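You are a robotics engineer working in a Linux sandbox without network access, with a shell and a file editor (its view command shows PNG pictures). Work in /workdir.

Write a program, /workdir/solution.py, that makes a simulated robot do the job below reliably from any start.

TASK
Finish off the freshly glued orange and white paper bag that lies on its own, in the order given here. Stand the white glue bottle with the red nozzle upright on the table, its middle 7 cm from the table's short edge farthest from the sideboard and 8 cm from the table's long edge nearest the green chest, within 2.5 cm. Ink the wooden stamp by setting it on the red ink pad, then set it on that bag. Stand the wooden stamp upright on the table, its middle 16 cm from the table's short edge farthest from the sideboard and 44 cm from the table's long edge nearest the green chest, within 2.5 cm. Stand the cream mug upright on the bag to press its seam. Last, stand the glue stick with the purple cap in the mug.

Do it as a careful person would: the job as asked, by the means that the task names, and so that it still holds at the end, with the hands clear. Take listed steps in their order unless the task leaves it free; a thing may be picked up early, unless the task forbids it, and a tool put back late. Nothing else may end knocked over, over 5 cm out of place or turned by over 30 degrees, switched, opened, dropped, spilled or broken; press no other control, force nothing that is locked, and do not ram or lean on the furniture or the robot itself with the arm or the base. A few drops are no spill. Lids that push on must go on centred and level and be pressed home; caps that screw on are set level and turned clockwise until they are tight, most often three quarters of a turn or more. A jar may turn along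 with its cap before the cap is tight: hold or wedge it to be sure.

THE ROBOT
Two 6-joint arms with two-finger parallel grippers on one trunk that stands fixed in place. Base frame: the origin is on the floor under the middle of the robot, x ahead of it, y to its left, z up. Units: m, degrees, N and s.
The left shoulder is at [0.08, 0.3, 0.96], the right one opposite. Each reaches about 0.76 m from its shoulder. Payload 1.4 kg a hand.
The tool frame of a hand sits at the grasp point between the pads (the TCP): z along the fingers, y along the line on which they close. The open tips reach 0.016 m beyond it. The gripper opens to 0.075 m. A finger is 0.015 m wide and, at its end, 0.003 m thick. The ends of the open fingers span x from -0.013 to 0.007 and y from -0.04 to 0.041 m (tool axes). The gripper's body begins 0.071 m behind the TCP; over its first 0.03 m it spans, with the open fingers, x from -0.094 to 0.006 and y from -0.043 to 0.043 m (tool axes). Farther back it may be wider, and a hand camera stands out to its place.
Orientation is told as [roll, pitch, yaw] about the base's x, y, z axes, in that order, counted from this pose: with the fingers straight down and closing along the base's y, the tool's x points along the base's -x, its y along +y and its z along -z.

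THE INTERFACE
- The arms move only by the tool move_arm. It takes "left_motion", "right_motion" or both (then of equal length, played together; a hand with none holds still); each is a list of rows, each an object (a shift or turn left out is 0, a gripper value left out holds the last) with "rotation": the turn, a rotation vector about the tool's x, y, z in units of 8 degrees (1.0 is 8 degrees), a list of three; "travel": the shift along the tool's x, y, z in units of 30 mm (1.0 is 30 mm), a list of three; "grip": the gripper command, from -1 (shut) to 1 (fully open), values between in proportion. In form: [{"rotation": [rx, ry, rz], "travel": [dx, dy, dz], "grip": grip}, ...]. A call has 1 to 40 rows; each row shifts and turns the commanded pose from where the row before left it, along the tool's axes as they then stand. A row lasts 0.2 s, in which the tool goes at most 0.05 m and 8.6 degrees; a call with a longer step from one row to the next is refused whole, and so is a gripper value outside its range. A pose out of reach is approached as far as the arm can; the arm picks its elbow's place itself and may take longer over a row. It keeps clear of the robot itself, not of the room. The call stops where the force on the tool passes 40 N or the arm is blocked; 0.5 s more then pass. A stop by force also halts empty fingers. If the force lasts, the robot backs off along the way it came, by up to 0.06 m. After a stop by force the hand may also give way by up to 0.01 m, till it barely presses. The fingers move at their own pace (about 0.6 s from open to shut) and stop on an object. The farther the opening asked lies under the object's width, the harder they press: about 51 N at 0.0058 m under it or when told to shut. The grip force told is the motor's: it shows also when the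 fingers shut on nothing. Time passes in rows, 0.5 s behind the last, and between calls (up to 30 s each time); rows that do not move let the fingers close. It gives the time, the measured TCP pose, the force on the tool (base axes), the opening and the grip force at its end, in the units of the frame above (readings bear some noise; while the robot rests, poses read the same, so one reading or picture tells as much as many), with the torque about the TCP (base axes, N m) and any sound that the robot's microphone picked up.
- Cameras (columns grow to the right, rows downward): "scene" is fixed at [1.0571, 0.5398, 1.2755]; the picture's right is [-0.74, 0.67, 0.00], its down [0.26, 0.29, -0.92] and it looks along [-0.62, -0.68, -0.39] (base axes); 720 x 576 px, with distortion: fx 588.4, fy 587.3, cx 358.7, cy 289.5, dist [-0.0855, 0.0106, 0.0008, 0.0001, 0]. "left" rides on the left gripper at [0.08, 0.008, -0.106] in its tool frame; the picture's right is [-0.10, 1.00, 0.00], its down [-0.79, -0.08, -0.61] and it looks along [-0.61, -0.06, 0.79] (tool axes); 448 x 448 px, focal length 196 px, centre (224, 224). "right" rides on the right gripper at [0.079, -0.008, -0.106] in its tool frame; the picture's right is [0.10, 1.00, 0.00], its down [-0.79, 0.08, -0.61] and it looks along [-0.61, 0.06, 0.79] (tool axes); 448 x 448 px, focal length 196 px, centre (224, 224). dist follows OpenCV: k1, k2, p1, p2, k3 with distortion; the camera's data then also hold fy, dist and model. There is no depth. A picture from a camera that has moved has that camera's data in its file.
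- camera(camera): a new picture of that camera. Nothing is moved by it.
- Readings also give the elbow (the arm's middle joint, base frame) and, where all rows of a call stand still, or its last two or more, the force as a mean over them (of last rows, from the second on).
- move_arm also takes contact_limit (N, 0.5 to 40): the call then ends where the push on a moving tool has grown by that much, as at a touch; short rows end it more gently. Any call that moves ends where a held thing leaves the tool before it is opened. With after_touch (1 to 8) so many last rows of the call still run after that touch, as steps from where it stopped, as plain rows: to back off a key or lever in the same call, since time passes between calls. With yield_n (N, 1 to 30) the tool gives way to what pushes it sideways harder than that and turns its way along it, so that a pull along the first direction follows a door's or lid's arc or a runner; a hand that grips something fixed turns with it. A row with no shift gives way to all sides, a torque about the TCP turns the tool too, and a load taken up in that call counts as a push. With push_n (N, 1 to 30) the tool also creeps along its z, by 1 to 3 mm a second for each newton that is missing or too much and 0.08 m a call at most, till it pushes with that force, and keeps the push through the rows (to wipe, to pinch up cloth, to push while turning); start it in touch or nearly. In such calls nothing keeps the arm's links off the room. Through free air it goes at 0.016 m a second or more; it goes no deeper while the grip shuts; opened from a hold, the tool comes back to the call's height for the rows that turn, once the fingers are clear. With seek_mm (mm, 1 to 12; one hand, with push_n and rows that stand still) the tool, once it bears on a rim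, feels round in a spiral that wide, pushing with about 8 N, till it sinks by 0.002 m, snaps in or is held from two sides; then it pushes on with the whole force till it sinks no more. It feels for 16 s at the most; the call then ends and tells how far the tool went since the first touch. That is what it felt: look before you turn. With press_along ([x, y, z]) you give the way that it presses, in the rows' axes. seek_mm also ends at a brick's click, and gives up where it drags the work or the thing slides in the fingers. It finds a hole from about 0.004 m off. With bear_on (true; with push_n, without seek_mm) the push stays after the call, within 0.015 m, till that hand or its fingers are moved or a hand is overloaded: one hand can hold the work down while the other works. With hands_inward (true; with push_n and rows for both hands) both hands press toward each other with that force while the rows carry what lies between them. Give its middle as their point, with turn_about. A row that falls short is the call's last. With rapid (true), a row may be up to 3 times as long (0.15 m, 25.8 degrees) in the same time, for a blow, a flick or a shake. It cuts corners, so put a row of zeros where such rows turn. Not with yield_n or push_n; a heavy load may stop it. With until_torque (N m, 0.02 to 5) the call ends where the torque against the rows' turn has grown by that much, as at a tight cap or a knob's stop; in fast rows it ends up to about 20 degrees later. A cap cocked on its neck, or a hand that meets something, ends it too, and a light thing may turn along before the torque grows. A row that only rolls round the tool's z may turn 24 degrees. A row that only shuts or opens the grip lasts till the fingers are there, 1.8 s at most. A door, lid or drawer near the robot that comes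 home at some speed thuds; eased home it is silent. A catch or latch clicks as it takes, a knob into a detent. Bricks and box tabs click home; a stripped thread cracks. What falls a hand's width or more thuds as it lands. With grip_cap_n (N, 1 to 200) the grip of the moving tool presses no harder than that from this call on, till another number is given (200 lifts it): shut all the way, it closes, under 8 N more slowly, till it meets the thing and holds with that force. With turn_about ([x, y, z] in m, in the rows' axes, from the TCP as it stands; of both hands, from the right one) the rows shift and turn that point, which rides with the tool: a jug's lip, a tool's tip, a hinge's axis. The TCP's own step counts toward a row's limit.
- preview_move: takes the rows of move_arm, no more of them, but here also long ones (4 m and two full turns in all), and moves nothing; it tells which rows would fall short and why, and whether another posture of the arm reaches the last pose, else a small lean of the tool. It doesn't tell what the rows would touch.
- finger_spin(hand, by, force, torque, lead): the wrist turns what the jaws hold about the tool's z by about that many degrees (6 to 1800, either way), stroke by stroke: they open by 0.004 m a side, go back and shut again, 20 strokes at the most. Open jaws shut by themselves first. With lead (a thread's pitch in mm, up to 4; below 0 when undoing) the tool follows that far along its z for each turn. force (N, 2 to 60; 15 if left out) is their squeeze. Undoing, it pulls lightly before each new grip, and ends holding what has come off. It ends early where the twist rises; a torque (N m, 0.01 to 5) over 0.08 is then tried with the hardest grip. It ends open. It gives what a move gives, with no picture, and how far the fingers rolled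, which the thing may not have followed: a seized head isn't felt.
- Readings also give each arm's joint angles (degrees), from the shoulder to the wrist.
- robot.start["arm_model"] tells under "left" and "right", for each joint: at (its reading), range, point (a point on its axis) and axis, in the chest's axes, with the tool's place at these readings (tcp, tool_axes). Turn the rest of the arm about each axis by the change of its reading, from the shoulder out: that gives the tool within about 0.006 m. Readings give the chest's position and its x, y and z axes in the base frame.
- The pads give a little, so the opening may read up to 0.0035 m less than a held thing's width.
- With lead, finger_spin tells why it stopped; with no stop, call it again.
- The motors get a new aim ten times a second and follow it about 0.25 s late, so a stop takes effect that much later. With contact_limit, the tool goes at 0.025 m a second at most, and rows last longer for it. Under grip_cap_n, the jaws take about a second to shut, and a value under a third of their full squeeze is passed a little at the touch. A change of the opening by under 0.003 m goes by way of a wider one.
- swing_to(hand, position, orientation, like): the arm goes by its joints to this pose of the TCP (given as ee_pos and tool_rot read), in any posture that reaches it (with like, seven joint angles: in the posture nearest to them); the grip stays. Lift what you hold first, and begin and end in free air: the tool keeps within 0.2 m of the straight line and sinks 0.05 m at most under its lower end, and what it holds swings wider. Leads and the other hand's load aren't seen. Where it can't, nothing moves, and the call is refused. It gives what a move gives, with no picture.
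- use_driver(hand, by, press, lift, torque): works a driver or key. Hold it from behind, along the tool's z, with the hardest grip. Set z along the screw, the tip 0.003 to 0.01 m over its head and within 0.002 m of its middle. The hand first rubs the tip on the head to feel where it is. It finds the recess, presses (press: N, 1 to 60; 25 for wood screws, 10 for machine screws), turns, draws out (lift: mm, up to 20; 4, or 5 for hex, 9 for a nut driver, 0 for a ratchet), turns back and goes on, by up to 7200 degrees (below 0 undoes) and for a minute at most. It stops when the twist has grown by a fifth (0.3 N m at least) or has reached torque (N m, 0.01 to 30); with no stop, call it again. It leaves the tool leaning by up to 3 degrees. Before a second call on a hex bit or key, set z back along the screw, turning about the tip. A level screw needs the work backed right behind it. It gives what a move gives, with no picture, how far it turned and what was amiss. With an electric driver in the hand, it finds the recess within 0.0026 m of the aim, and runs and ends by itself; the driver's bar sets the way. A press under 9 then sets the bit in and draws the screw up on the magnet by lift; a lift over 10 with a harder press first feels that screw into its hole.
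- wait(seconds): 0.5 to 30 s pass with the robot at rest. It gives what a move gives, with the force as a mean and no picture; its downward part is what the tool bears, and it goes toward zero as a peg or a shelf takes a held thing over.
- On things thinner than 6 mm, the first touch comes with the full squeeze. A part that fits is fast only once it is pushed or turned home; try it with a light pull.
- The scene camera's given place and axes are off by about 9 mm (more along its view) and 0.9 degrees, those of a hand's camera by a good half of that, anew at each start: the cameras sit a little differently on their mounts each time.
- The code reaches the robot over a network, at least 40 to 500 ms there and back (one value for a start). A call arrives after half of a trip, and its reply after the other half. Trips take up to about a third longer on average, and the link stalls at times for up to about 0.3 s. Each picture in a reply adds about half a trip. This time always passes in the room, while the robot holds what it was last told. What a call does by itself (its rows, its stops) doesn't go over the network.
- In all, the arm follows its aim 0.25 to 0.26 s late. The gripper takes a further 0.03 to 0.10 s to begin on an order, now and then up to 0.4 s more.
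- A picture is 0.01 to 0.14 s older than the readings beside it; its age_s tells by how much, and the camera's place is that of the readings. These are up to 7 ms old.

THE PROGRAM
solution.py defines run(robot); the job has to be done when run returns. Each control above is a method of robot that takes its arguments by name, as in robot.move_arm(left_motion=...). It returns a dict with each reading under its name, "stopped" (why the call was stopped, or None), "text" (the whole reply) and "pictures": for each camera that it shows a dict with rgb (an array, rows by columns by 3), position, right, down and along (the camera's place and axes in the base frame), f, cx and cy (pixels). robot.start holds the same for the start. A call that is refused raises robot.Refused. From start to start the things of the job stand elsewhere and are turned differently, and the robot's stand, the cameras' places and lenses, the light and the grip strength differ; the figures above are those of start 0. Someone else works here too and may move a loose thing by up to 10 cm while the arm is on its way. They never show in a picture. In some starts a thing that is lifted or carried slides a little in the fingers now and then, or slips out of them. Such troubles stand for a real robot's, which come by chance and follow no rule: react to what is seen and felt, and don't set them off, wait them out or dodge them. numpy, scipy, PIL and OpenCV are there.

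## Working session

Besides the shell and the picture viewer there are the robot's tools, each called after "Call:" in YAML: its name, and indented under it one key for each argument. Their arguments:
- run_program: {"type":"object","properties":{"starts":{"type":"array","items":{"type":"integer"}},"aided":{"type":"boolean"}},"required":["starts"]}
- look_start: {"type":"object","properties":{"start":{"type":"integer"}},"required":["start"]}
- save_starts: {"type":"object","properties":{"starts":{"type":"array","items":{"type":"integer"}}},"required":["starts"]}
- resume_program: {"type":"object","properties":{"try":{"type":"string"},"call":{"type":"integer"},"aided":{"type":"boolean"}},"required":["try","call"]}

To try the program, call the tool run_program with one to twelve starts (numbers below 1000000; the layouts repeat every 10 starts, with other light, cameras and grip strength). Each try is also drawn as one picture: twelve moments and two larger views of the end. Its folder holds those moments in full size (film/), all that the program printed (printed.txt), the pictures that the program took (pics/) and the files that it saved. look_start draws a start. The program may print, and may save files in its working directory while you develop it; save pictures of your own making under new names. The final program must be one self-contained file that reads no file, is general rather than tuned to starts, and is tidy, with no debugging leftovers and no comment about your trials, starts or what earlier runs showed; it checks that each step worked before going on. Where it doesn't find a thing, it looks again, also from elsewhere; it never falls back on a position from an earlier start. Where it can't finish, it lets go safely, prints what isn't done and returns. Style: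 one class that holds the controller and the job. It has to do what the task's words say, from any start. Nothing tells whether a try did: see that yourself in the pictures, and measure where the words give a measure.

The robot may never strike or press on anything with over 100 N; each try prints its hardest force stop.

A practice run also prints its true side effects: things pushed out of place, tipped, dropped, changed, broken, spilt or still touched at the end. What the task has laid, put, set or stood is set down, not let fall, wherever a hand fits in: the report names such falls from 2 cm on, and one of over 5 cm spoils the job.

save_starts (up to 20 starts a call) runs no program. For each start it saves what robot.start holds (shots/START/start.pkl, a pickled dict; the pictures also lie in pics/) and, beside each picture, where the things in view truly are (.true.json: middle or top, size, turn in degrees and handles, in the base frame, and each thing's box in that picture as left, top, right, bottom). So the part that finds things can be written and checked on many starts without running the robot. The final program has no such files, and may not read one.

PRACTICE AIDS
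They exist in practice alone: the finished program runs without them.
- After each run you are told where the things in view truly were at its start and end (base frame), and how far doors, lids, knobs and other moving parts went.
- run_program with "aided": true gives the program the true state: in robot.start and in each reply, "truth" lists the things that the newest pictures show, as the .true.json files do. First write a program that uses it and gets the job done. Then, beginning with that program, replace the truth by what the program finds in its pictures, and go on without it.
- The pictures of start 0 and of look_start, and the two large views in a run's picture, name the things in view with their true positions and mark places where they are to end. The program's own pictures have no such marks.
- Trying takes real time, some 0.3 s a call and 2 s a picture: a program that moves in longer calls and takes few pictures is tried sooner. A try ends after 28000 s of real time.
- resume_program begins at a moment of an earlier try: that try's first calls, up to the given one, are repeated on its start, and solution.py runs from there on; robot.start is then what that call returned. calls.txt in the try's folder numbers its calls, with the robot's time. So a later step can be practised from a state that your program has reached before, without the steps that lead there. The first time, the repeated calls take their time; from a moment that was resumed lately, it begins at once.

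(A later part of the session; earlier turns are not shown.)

View /workdir/dev/a1.png

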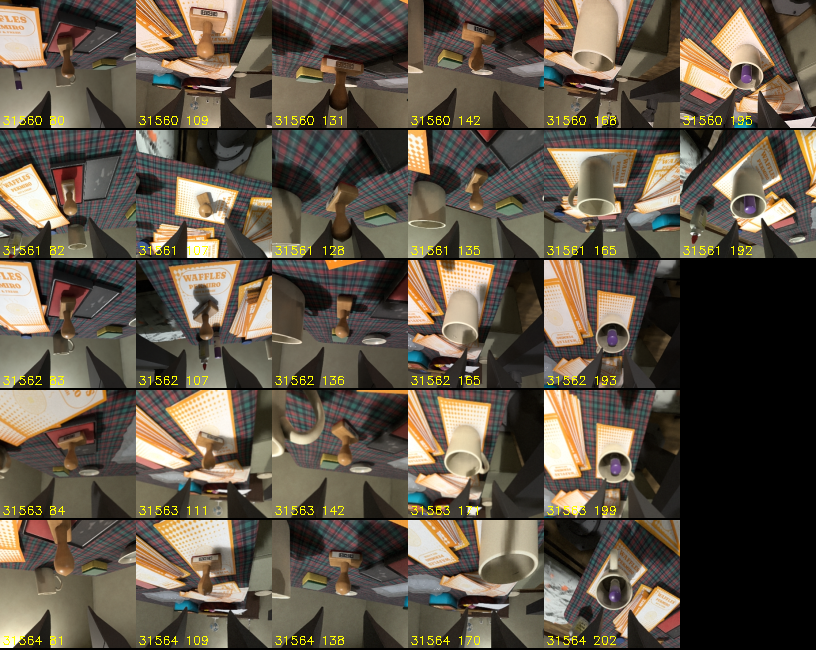

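View /workdir/dev/a2.png

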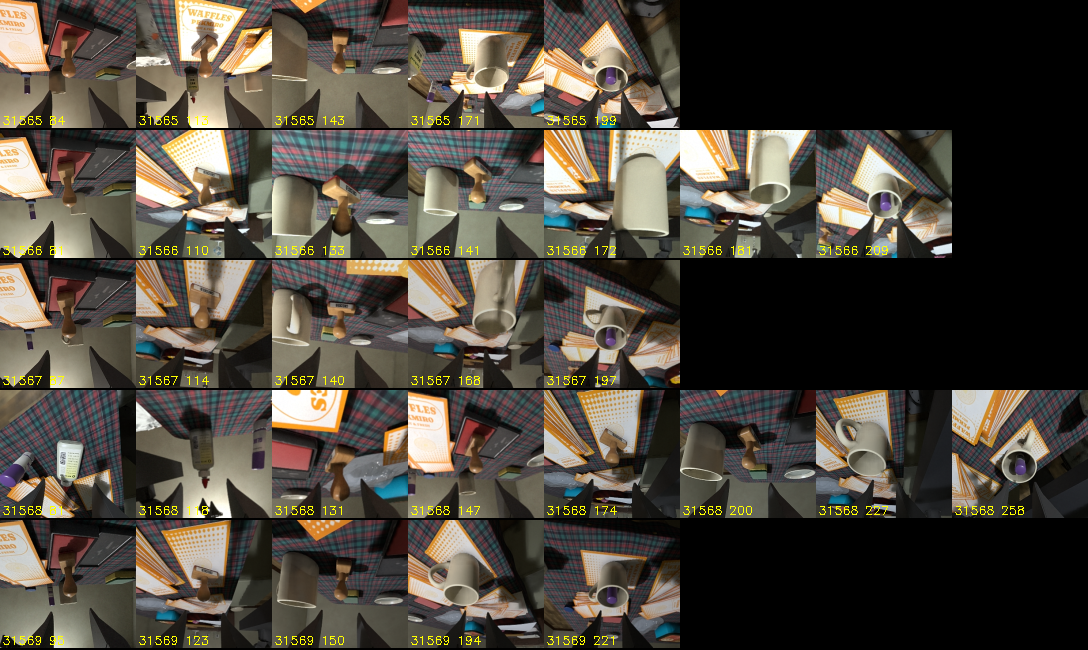

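```bash
cd /workdir && ls runs/029_start31564/pics | grep png | tr '\n' ' '; echo; ls runs/029_start31569/pics | grep png | tr '\n' ' '; echo;  ls runs/029_start31568/pics | grep png | tr '\n' ' '; python - <<'E'
import cv2,glob,numpy as np
fs=[f for f in sorted(glob.glob('/workdir/runs/029_start31564/pics/*.png')) if 78<=int(f.split('/')[-1][:3])<=92 and 'scene' not in f]
print(fs)
ims=[]
for f in fs[:4]:
    im=cv2.imread(f); cv2.putText(im,f.split('/')[-1],(4,440),0,.6,(0,255,255),1); ims.append(cv2.resize(im,(336,336)))
cv2.imwrite('/workdir/dev/a3.png',np.hstack(ims))
E
```

```text
000_left.png 000_right.png 000_scene.png 003_left.png 006_left.png 008_left.png 010_left.png 014_right.png 017_right.png 019_right.png 022_right.png 025_scene.png 029_right.png 030_scene.png 032_right.png 035_right.png 037_scene.png 040_right.png 041_scene.png 045_right.png 046_scene.png 053_right.png 054_scene.png 059_left.png 060_scene.png 062_left.png 064_left.png 065_scene.png 068_left.png 069_scene.png 072_left.png 073_scene.png 081_left.png 082_scene.png 087_right.png 088_scene.png 090_right.png 092_right.png 093_scene.png 096_right.png 097_scene.png 100_right.png 101_scene.png 109_right.png 110_scene.png 113_right.png 114_scene.png 116_right.png 118_right.png 119_scene.png 124_right.png 125_scene.png 129_right.png 130_scene.png 138_right.png 139_scene.png 142_right.png 143_scene.png 146_right.png 148_right.png 149_scene.png 154_right.png 155_scene.png 160_right.png 161_scene.png 170_right.png 171_scene.png 175_right.png 176_scene.png 178_right.png 182_right.png 183_scene.png 186_right.png 187_scene.png 189_right.png 190_scene.png 192_right.png 193_scene.png 202_right.png 203_scene.png 205_scene.png 207_right.png 208_scene.png 211_left.png 212_scene.png 
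000_left.png 000_right.png 000_scene.png 003_left.png 006_left.png 008_left.png 011_left.png 015_right.png 018_right.png 021_right.png 023_right.png 026_scene.png 030_right.png 031_scene.png 033_right.png 036_right.png 037_scene.png 043_right.png 044_scene.png 048_right.png 049_scene.png 056_right.png 057_scene.png 062_left.png 063_scene.png 065_left.png 067_left.png 068_scene.png 072_left.png 073_scene.png 076_left.png 077_scene.png 080_left.png 081_scene.png 086_left.png 087_scene.png 095_left.png 096_scene.png 101_right.png 102_scene.png 104_right.png 106_right.png 107_scene.png 112_right.png 113_scene.png 116_right.png 117_scene.png 123_right.png 124_scene.png 127_right.png 128_scene.png 130_right.png 132_right.png 133_scene.png 136_right.png 137_scene.png 140_right.png 141_scene.png 150_right.png 152_scene.png 155_right.png 156_scene.png 158_right.png 161_right.png 162_scene.png 166_right.png 167_scene.png 172_right.png 173_scene.png 175_right.png 176_scene.png 178_right.png 179_scene.png 181_right.png 182_scene.png 187_right.png 188_scene.png 194_right.png 195_scene.png 198_right.png 199_scene.png 202_right.png 204_right.png 205_scene.png 208_right.png 209_scene.png 211_right.png 212_scene.png 214_right.png 215_scene.png 221_right.png 222_scene.png 224_scene.png 226_left.png 227_scene.png 230_right.png 231_scene.png 
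000_left.png 000_right.png 000_scene.png 003_left.png 006_left.png 008_left.png 010_left.png 014_right.png 017_right.png 019_right.png 022_right.png 024_scene.png 028_right.png 029_scene.png 031_right.png 033_right.png 034_scene.png 037_right.png 038_scene.png 042_right.png 043_scene.png 052_right.png 053_scene.png 058_right.png 059_scene.png 061_right.png 063_right.png 064_scene.png 067_right.png 068_scene.png 071_right.png 072_scene.png 081_right.png 082_scene.png 087_left.png 088_scene.png 090_left.png 095_left.png 096_scene.png 099_left.png 100_scene.png 105_left.png 106_scene.png 118_left.png 119_scene.png 122_left.png 123_scene.png 125_left.png 131_left.png 132_scene.png 135_left.png 136_scene.png 139_left.png 140_scene.png 147_left.png 148_scene.png 153_right.png 154_scene.png 156_right.png 158_right.png 159_scene.png 162_right.png 163_scene.png 167_right.png 168_scene.png 174_right.png 175_scene.png 178_right.png 179_scene.png 181_right.png 183_right.png 184_scene.png 188_right.png 189_scene.png 192_right.png 193_scene.png 200_right.png 201_scene.png 204_right.png 205_scene.png 207_right.png 209_right.png 210_scene.png 214_right.png 215_scene.png 220_right.png 221_scene.png 227_right.png 228_scene.png 232_right.png 233_scene.png 235_right.png 237_right.png 238_scene.png 241_right.png 242_scene.png 244_right.png 245_scene.png 248_right.png 249_scene.png 258_right.png 259_scene.png 261_scene.png 263_right.png 264_scene.png ['/workdir/runs/029_start31564/pics/081_left.png', '/workdir/runs/029_start31564/pics/087_right.png', '/workdir/runs/029_start31564/pics/090_right.png', '/workdir/runs/029_start31564/pics/092_right.png']
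```

View /workdir/dev/a3.png

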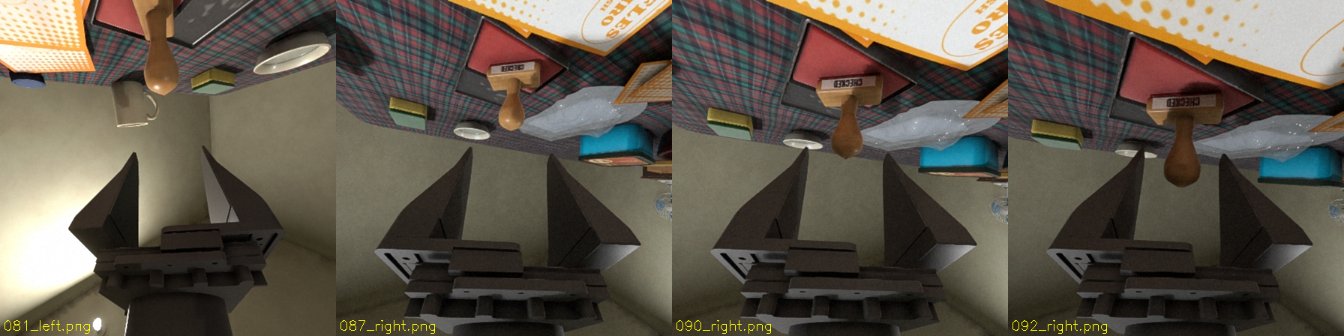

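View /workdir/runs/029_start31569/film.png

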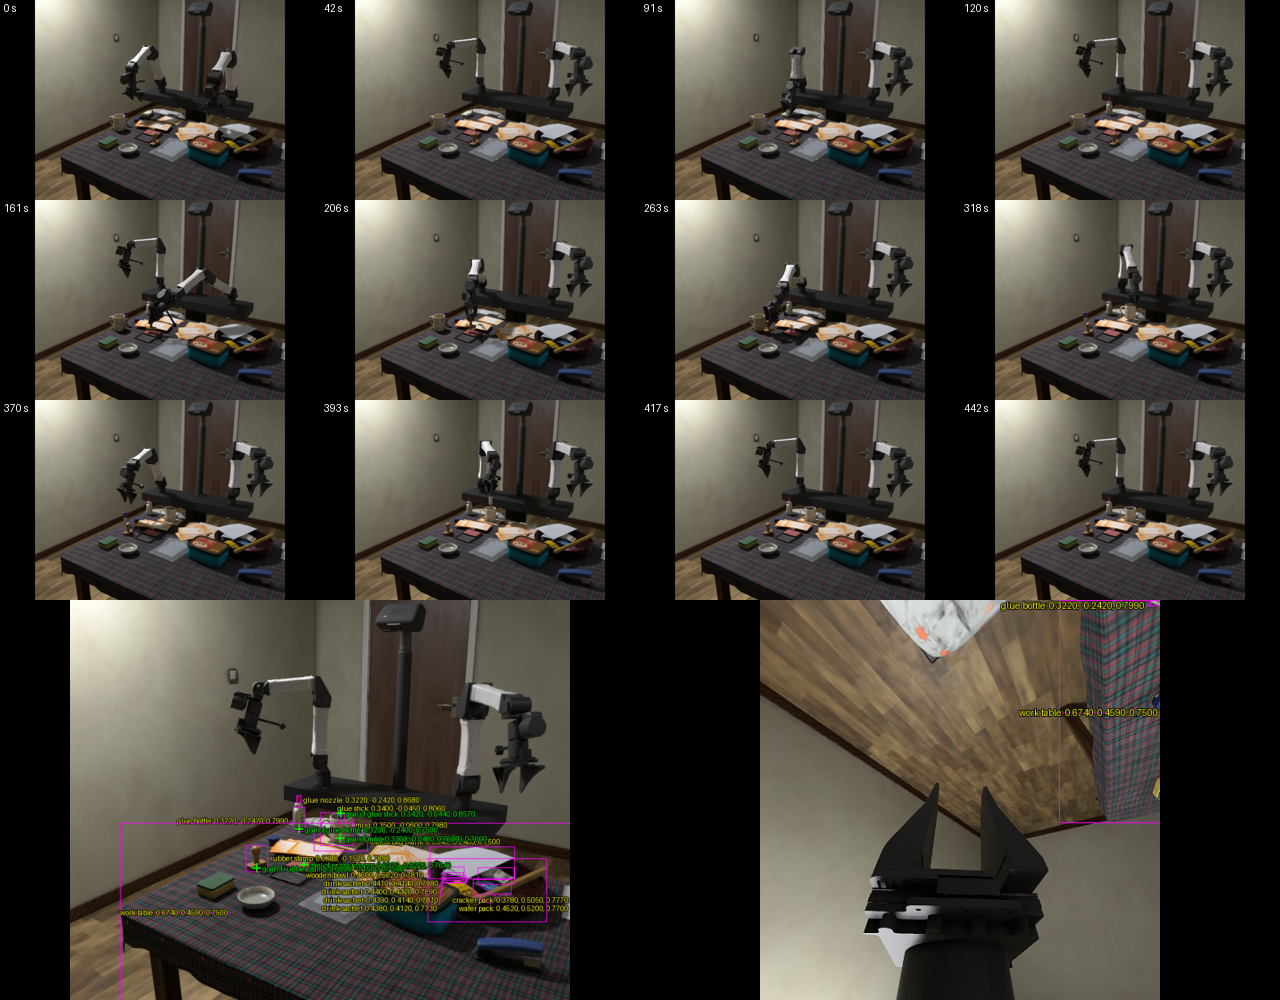

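View /workdir/runs/029_start31568/film.png

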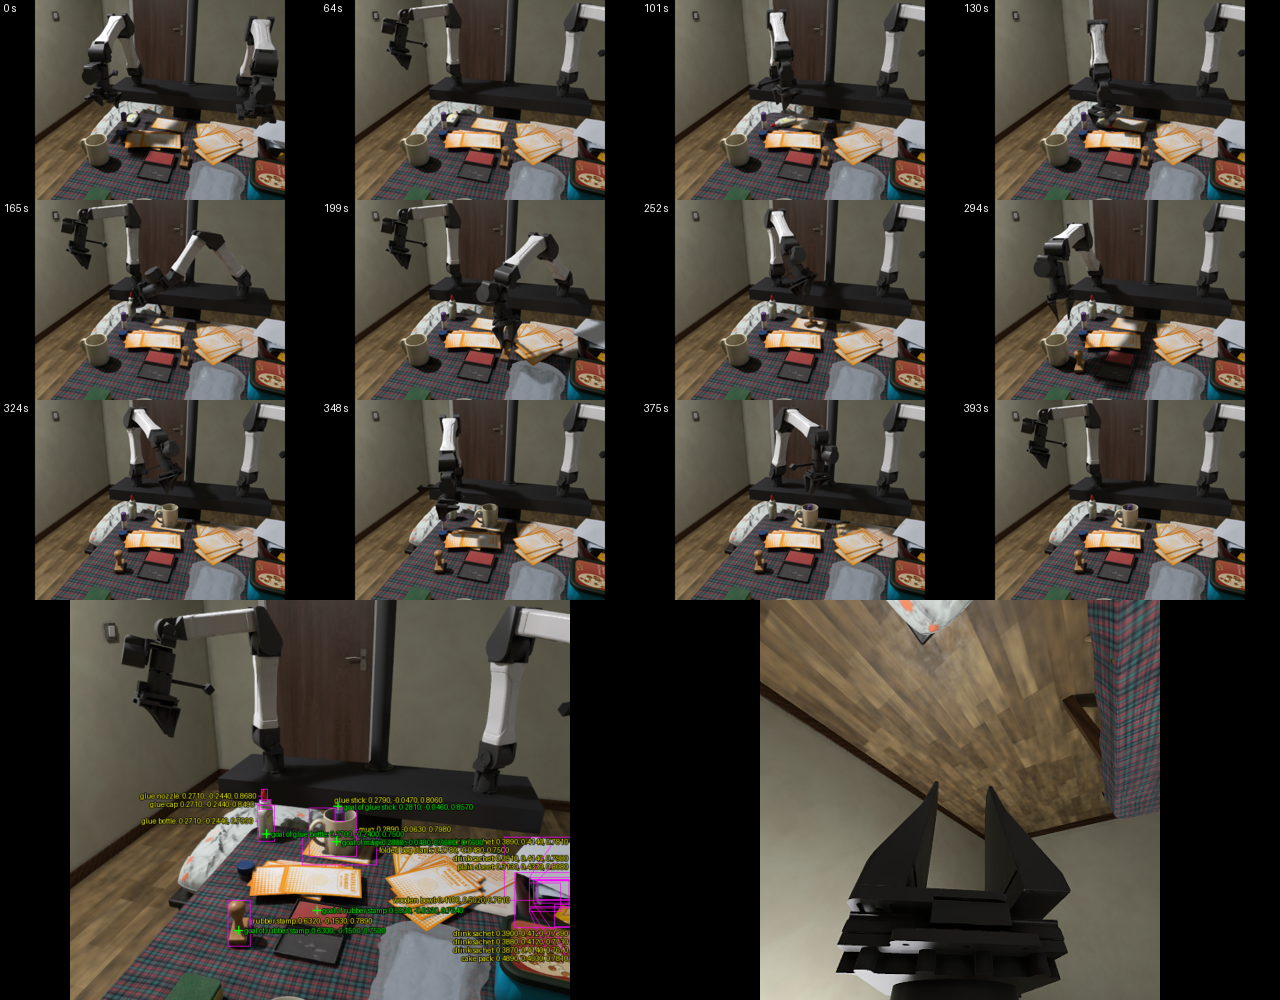

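```bash
cd /workdir && sed -n 150,190p runs/029_start31569/calls.txt | cut -c1-200; python - <<'E'
import cv2,glob,numpy as np
d='/workdir/runs/029_start31569/pics/'
ims=[]
for n in ['072_left','076_left','080_left','086_left','166_right','172_right','175_right','178_right','181_right','187_right']:
    im=cv2.imread(d+n+'.png'); cv2.putText(im,n,(4,440),0,.8,(0,255,255),2); ims.append(cv2.resize(im,(260,260)))
cv2.imwrite('/workdir/dev/a3.png',np.vstack([np.hstack(ims[:5]),np.hstack(ims[5:])]))
E
grep -n "def " solution.py | sed -n 95,160p
```

```text
150 301.6 s move_arm
151 302.1 s camera
152 303.3 s camera
153 312.2 s move_arm
154 313.9 s move_arm
155 315.0 s move_arm
156 316.2 s move_arm
157 316.8 s camera
158 318.2 s camera
159 320.8 s move_arm
160 321.4 s camera
161 322.6 s camera
162 324.8 s move_arm
163 325.2 s camera
164 326.8 s camera
165 329.3 s move_arm
166 329.7 s camera
167 330.9 s camera
168 333.8 s move_arm
169 335.2 s move_arm
170 336.4 s move_arm
171 337.6 s move_arm
172 338.1 s camera
173 339.2 s camera
174 342.6 s move_arm
175 344.4 s move_arm
176 345.8 s move_arm
177 348.3 s move_arm
178 350.5 s move_arm
179 351.0 s camera
180 352.8 s camera
181 364.6 s move_arm
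182 367.7 s move_arm
183 368.2 s camera
184 369.6 s camera
185 372.3 s move_arm
186 373.5 s move_arm
187 373.9 s camera
188 376.7 s move_arm
189 377.2 s camera
190 378.8 s camera
1069:        def corner(direction):
1081:    def map_clutter(self):
1097:    def line(self, start, end, step=0.012, turn=0.1):
1105:    def swing(self, arm, start, end):
1111:    def obstacles(self, *spared):
1118:    def distance(tree, points):
1121:    def clearance(self, arm, poses, opening, obstacles, thing=None, places=None, give=0):
1130:    def risk(self, arm, poses, clearance, least_slack=0.035):
1136:    def access(self, arm, poses, opening, obstacles, thing, places, give=0):
1141:        def risk(chosen, shift):
1163:    def grasps(self, thing, hold):
1179:    def picks(self, thing):
1193:    def load_clearance(self, thing, places, obstacles):
1198:    def placings(self, thing, arm, hold, grasp, start, goal):
1210:    def route(self, arm, start, end, opening, thing=None, grasp=None):
1241:    def carry_route(self, thing, arm, grasp, start, end, goal):
1245:    def plan(self, thing, goal):
1260:    def make_goal(self, thing, point, turns=None, costs=0, support=None, rest=0, looks=(0.02,), release=0.03):
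1278:    def free_spots(self, thing):
1297:    def suppose(self, thing, pose, planner):
1303:    def plan_aside(self, thing, onward):
1317:    def plan_next(self, thing, aim):
1319:        def direct():
1322:        def anyhow():
1332:    def viewpoint(self, arm, target, eye):
1347:    def send(self, arm, rows, **options):
1361:    def feel_load(self, arm, afresh=False):
1371:    def lose_load(arm):
1375:    def row(arm, command):
1380:    def steer(self, arm, commands, pace):
1391:    def joint_state(self, arm):
1398:    def friction(arm, pose):
1401:    def follow(self, arm, path, pace, boost=1):
1414:    def move_to(self, arm, pose, tolerance, pace=0.015):
1433:    def withdraw(self, arm, shift):
1440:    def set_jaws(self, arm, opening, **options):
1443:    def travel(self, arm, pose):
1455:    def park(self, *arms):
1462:    def other(self, arm):
1467:    def look_at(self, target, eye, arms):
1476:    def look_around(self, point, arms=None):
1482:    def observe(self, arm):
1485:    def recognise(self, thing, views, effort=0):
1493:    def find(self, thing, views=()):
1508:    def missing(self):
1511:    def find_all(self, views):
1522:    def find_missing(self):
1526:    def find_with_load(self, arm):
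1536:    def survey(self):
1562:    def uncalibrated(self):
1565:    def track(self, thing, views):
1583:    def review(self, views, spared=()):
1590:    def inspect(self):
1599:    def check_load(self, arm, views):
1621:    def still_fits(self, pick, planned):
1630:    def approach(self, pick):
1651:    def pick_up(self, pick):
1675:    def clear_hand(self, arm):
1680:    def line_up(self, arm, aim, placing, height, spared):
1692:    def carry(self, arm, aim):
1713:    def set_down(self, arm, placing):
1732:    def put_aside(self, arm):
1741:    def put_straight_down(self, arm):
1746:    def deliver(self, arm, aim):
1757:    def on_the_table(self, thing, place):
1760:    def on_the_pad(self, stamp):
```

View /workdir/dev/a3.png

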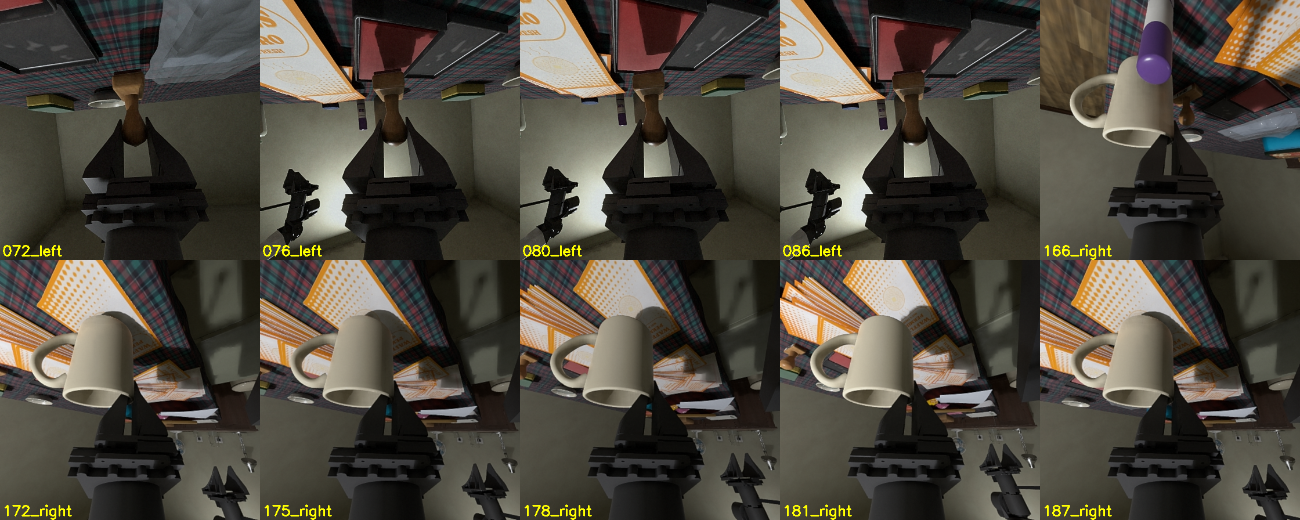

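```bash
cd /workdir && cmp solution.py dev/final_029.py && echo same && python -m py_compile solution.py && echo compiles && sed -n 1,30p solution.py && sed -n 1680,1712p solution.py && tail -n 60 solution.py; grep -n -i "start [0-9]\|trial\|earlier run\|todo\|truth" solution.py
```

```text
same
compiles
"""Finishes the glued paper bag: bottle up, stamp inked and used, mug on the bag, stick in the mug.

The arms' readings and the cameras' places are only roughly true, so the robot first calibrates
itself by matching the tablecloth between the hand cameras and the scene camera. Things are found
by fitting their shapes to the pictures. Every step is a planned pick and place that is looked at
before, during and after, and is repeated if it did not hold.

Poses are 4 x 4 matrices in the base frame, lengths are in metres and angles in radians.
"""
import itertools
from functools import partial
from types import SimpleNamespace as Record

import cv2
import numpy as np
from scipy.spatial import cKDTree
from scipy.spatial.transform import Rotation

HANDS = ("left", "right")
JOINTS = [0, 1, 3, 4, 5, 6]  # the third of the seven readings belongs to no joint
UP = np.array([0.0, 0.0, 1.0])
FULL_OPENING = 0.075
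BEAM = np.array([[-0.05, -0.44, 0.79], [0.168, 0.44, 0.86]])  # the bar that carries the shoulders
PAD_MIDDLE = -0.003  # the tool's x at the middle of the tapering finger pads
FRICTION = np.radians([0.2, 0.25, 0.4, 0.3, 0.3, 0.3])  # how far each joint stays behind its aim
STRETCH_FRICTION = np.radians([0, 1.1, 0, 0, 0, 0])  # and how much more for each metre of reach
DIP = 0.018  # how far a moving hand may sink under its path, for each metre of reach

TABLE_TOP = 0.75
CLOTH_HUE = np.array([1.08, 1.0, 1.0])  # the checked cloth's mean red, green and blue, in proportion
    def line_up(self, arm, aim, placing, height, spared):
        """Holds the load at height over its place and looks; False if the placing no longer fits."""
        grasp, point = arm.grasp, aim().point
        if not self.move_to(arm, self.shifted(placing.pose @ grasp, height * UP), 0.005):
            return False
        views = self.observe(arm)
        self.check_load(arm, views)
        undisturbed, goal = self.review(views, spared), aim()
        placing.pose = self.shifted(placing.pose, goal.point - point)
        return (arm.load and undisturbed and len(goal.poses) and np.linalg.norm(goal.point - point) < 0.012
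                and np.linalg.norm(self.difference(arm.grasp, grasp)[3:]) < 0.15)

    def carry(self, arm, aim):
        """Brings the load to just over the goal that aim() gives; the placing, or None if it cannot."""
        thing, sought = arm.load, []
        for _ in range(5):
            goal, start = aim(), self.tool(arm)
            paths = ((placing, self.carry_route(thing, arm, arm.grasp, start, placing.pose, goal))
                     for placing in self.placings(thing, arm, arm.hold, arm.grasp, thing.pose, goal)[:8])
            placing, path = next((pair for pair in paths if pair[1] is not None), (None, None))
            if path is None:
                return None
            looks = (self.line_up(arm, aim, placing, height, sought) for height in goal.looks)
            if self.follow(arm, path, 0.025) and all(looks):
                return placing
            if arm.load:
                self.withdraw(arm, max(goal.hover + placing.pose[2, 3] - thing.pose[2, 3], 0) * UP)
            sought += [other.name for other in self.missing() if other.name != goal.support]
            self.find_with_load(arm)
            if not arm.load:
                break
        return None

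        if step.aim().support == "mug" and self.holds(step, step.tolerance):
            return True
        pick, delivered = self.plan_next(step.thing, step.aim), False
        if not pick:
            for thing in needed:
                thing.missing = True  # a fresh look may show a way
        elif not self.pick_up(pick):
            self.failed_grasps.append(pick.tool)
        else:
            delivered = self.deliver(pick.arm, pick.aside or step.aim) and not pick.aside
        self.find_missing()
        return delivered and not step.thing.missing and self.holds(step, step.tolerance)

    def revise(self, steps):
        """Takes up again each step whose result is still needed but no longer holds."""
        bottle, inking, stamping, stamp, mug, stick = steps
        for step in (bottle, stamp, mug, stick) + (inking,) * (not stamping.done):
            if step.done and not self.holds(step, step.limit):
                step.thing.missing = True  # a second look comes before anything is undone
                self.find(step.thing)
                step.done = self.holds(step, step.limit)
        stick.done = stick.done and mug.done
        for step in (bottle, stamp, mug, stick):
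            step.thing.placed = step.done

    def work(self, steps):
        """Attempts the first open step until a last look finds them all done."""
        while step := next((step for step in steps if not step.done), None):
            step.tries += 1
            if step.tries > MOST_TRIES:
                raise RuntimeError(f"I cannot get the {step.thing.name} to its place")
            step.done = self.attempt(step)
            if all(step.done for step in steps):
                self.inspect()
            self.revise(steps)

    def leave(self):
        """Sets down whatever is still held and takes both hands out of the way."""
        for arm in self.arms.values():
            if arm.load:
                self.put_straight_down(arm)
        self.park(*self.arms.values())

    def run(self):
        steps = self.list_steps()
        try:
            self.survey()
            self.work(steps)
            for thing in self.missing():
                print(f"Not checked at the end: the {thing.name}, which I no longer see.")
        except (RuntimeError, ValueError, cv2.error, self.robot.Refused) as trouble:
            print(f"Giving up: {trouble}.")
            print(f"Not done: {'; '.join(step.text for step in steps if not step.done) or 'the last check'}.")
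            for arm in self.arms.values():
                arm.command = self.read_pose(arm.hand)
        self.leave()


def run(robot):
    BagFinisher(robot).run()
```

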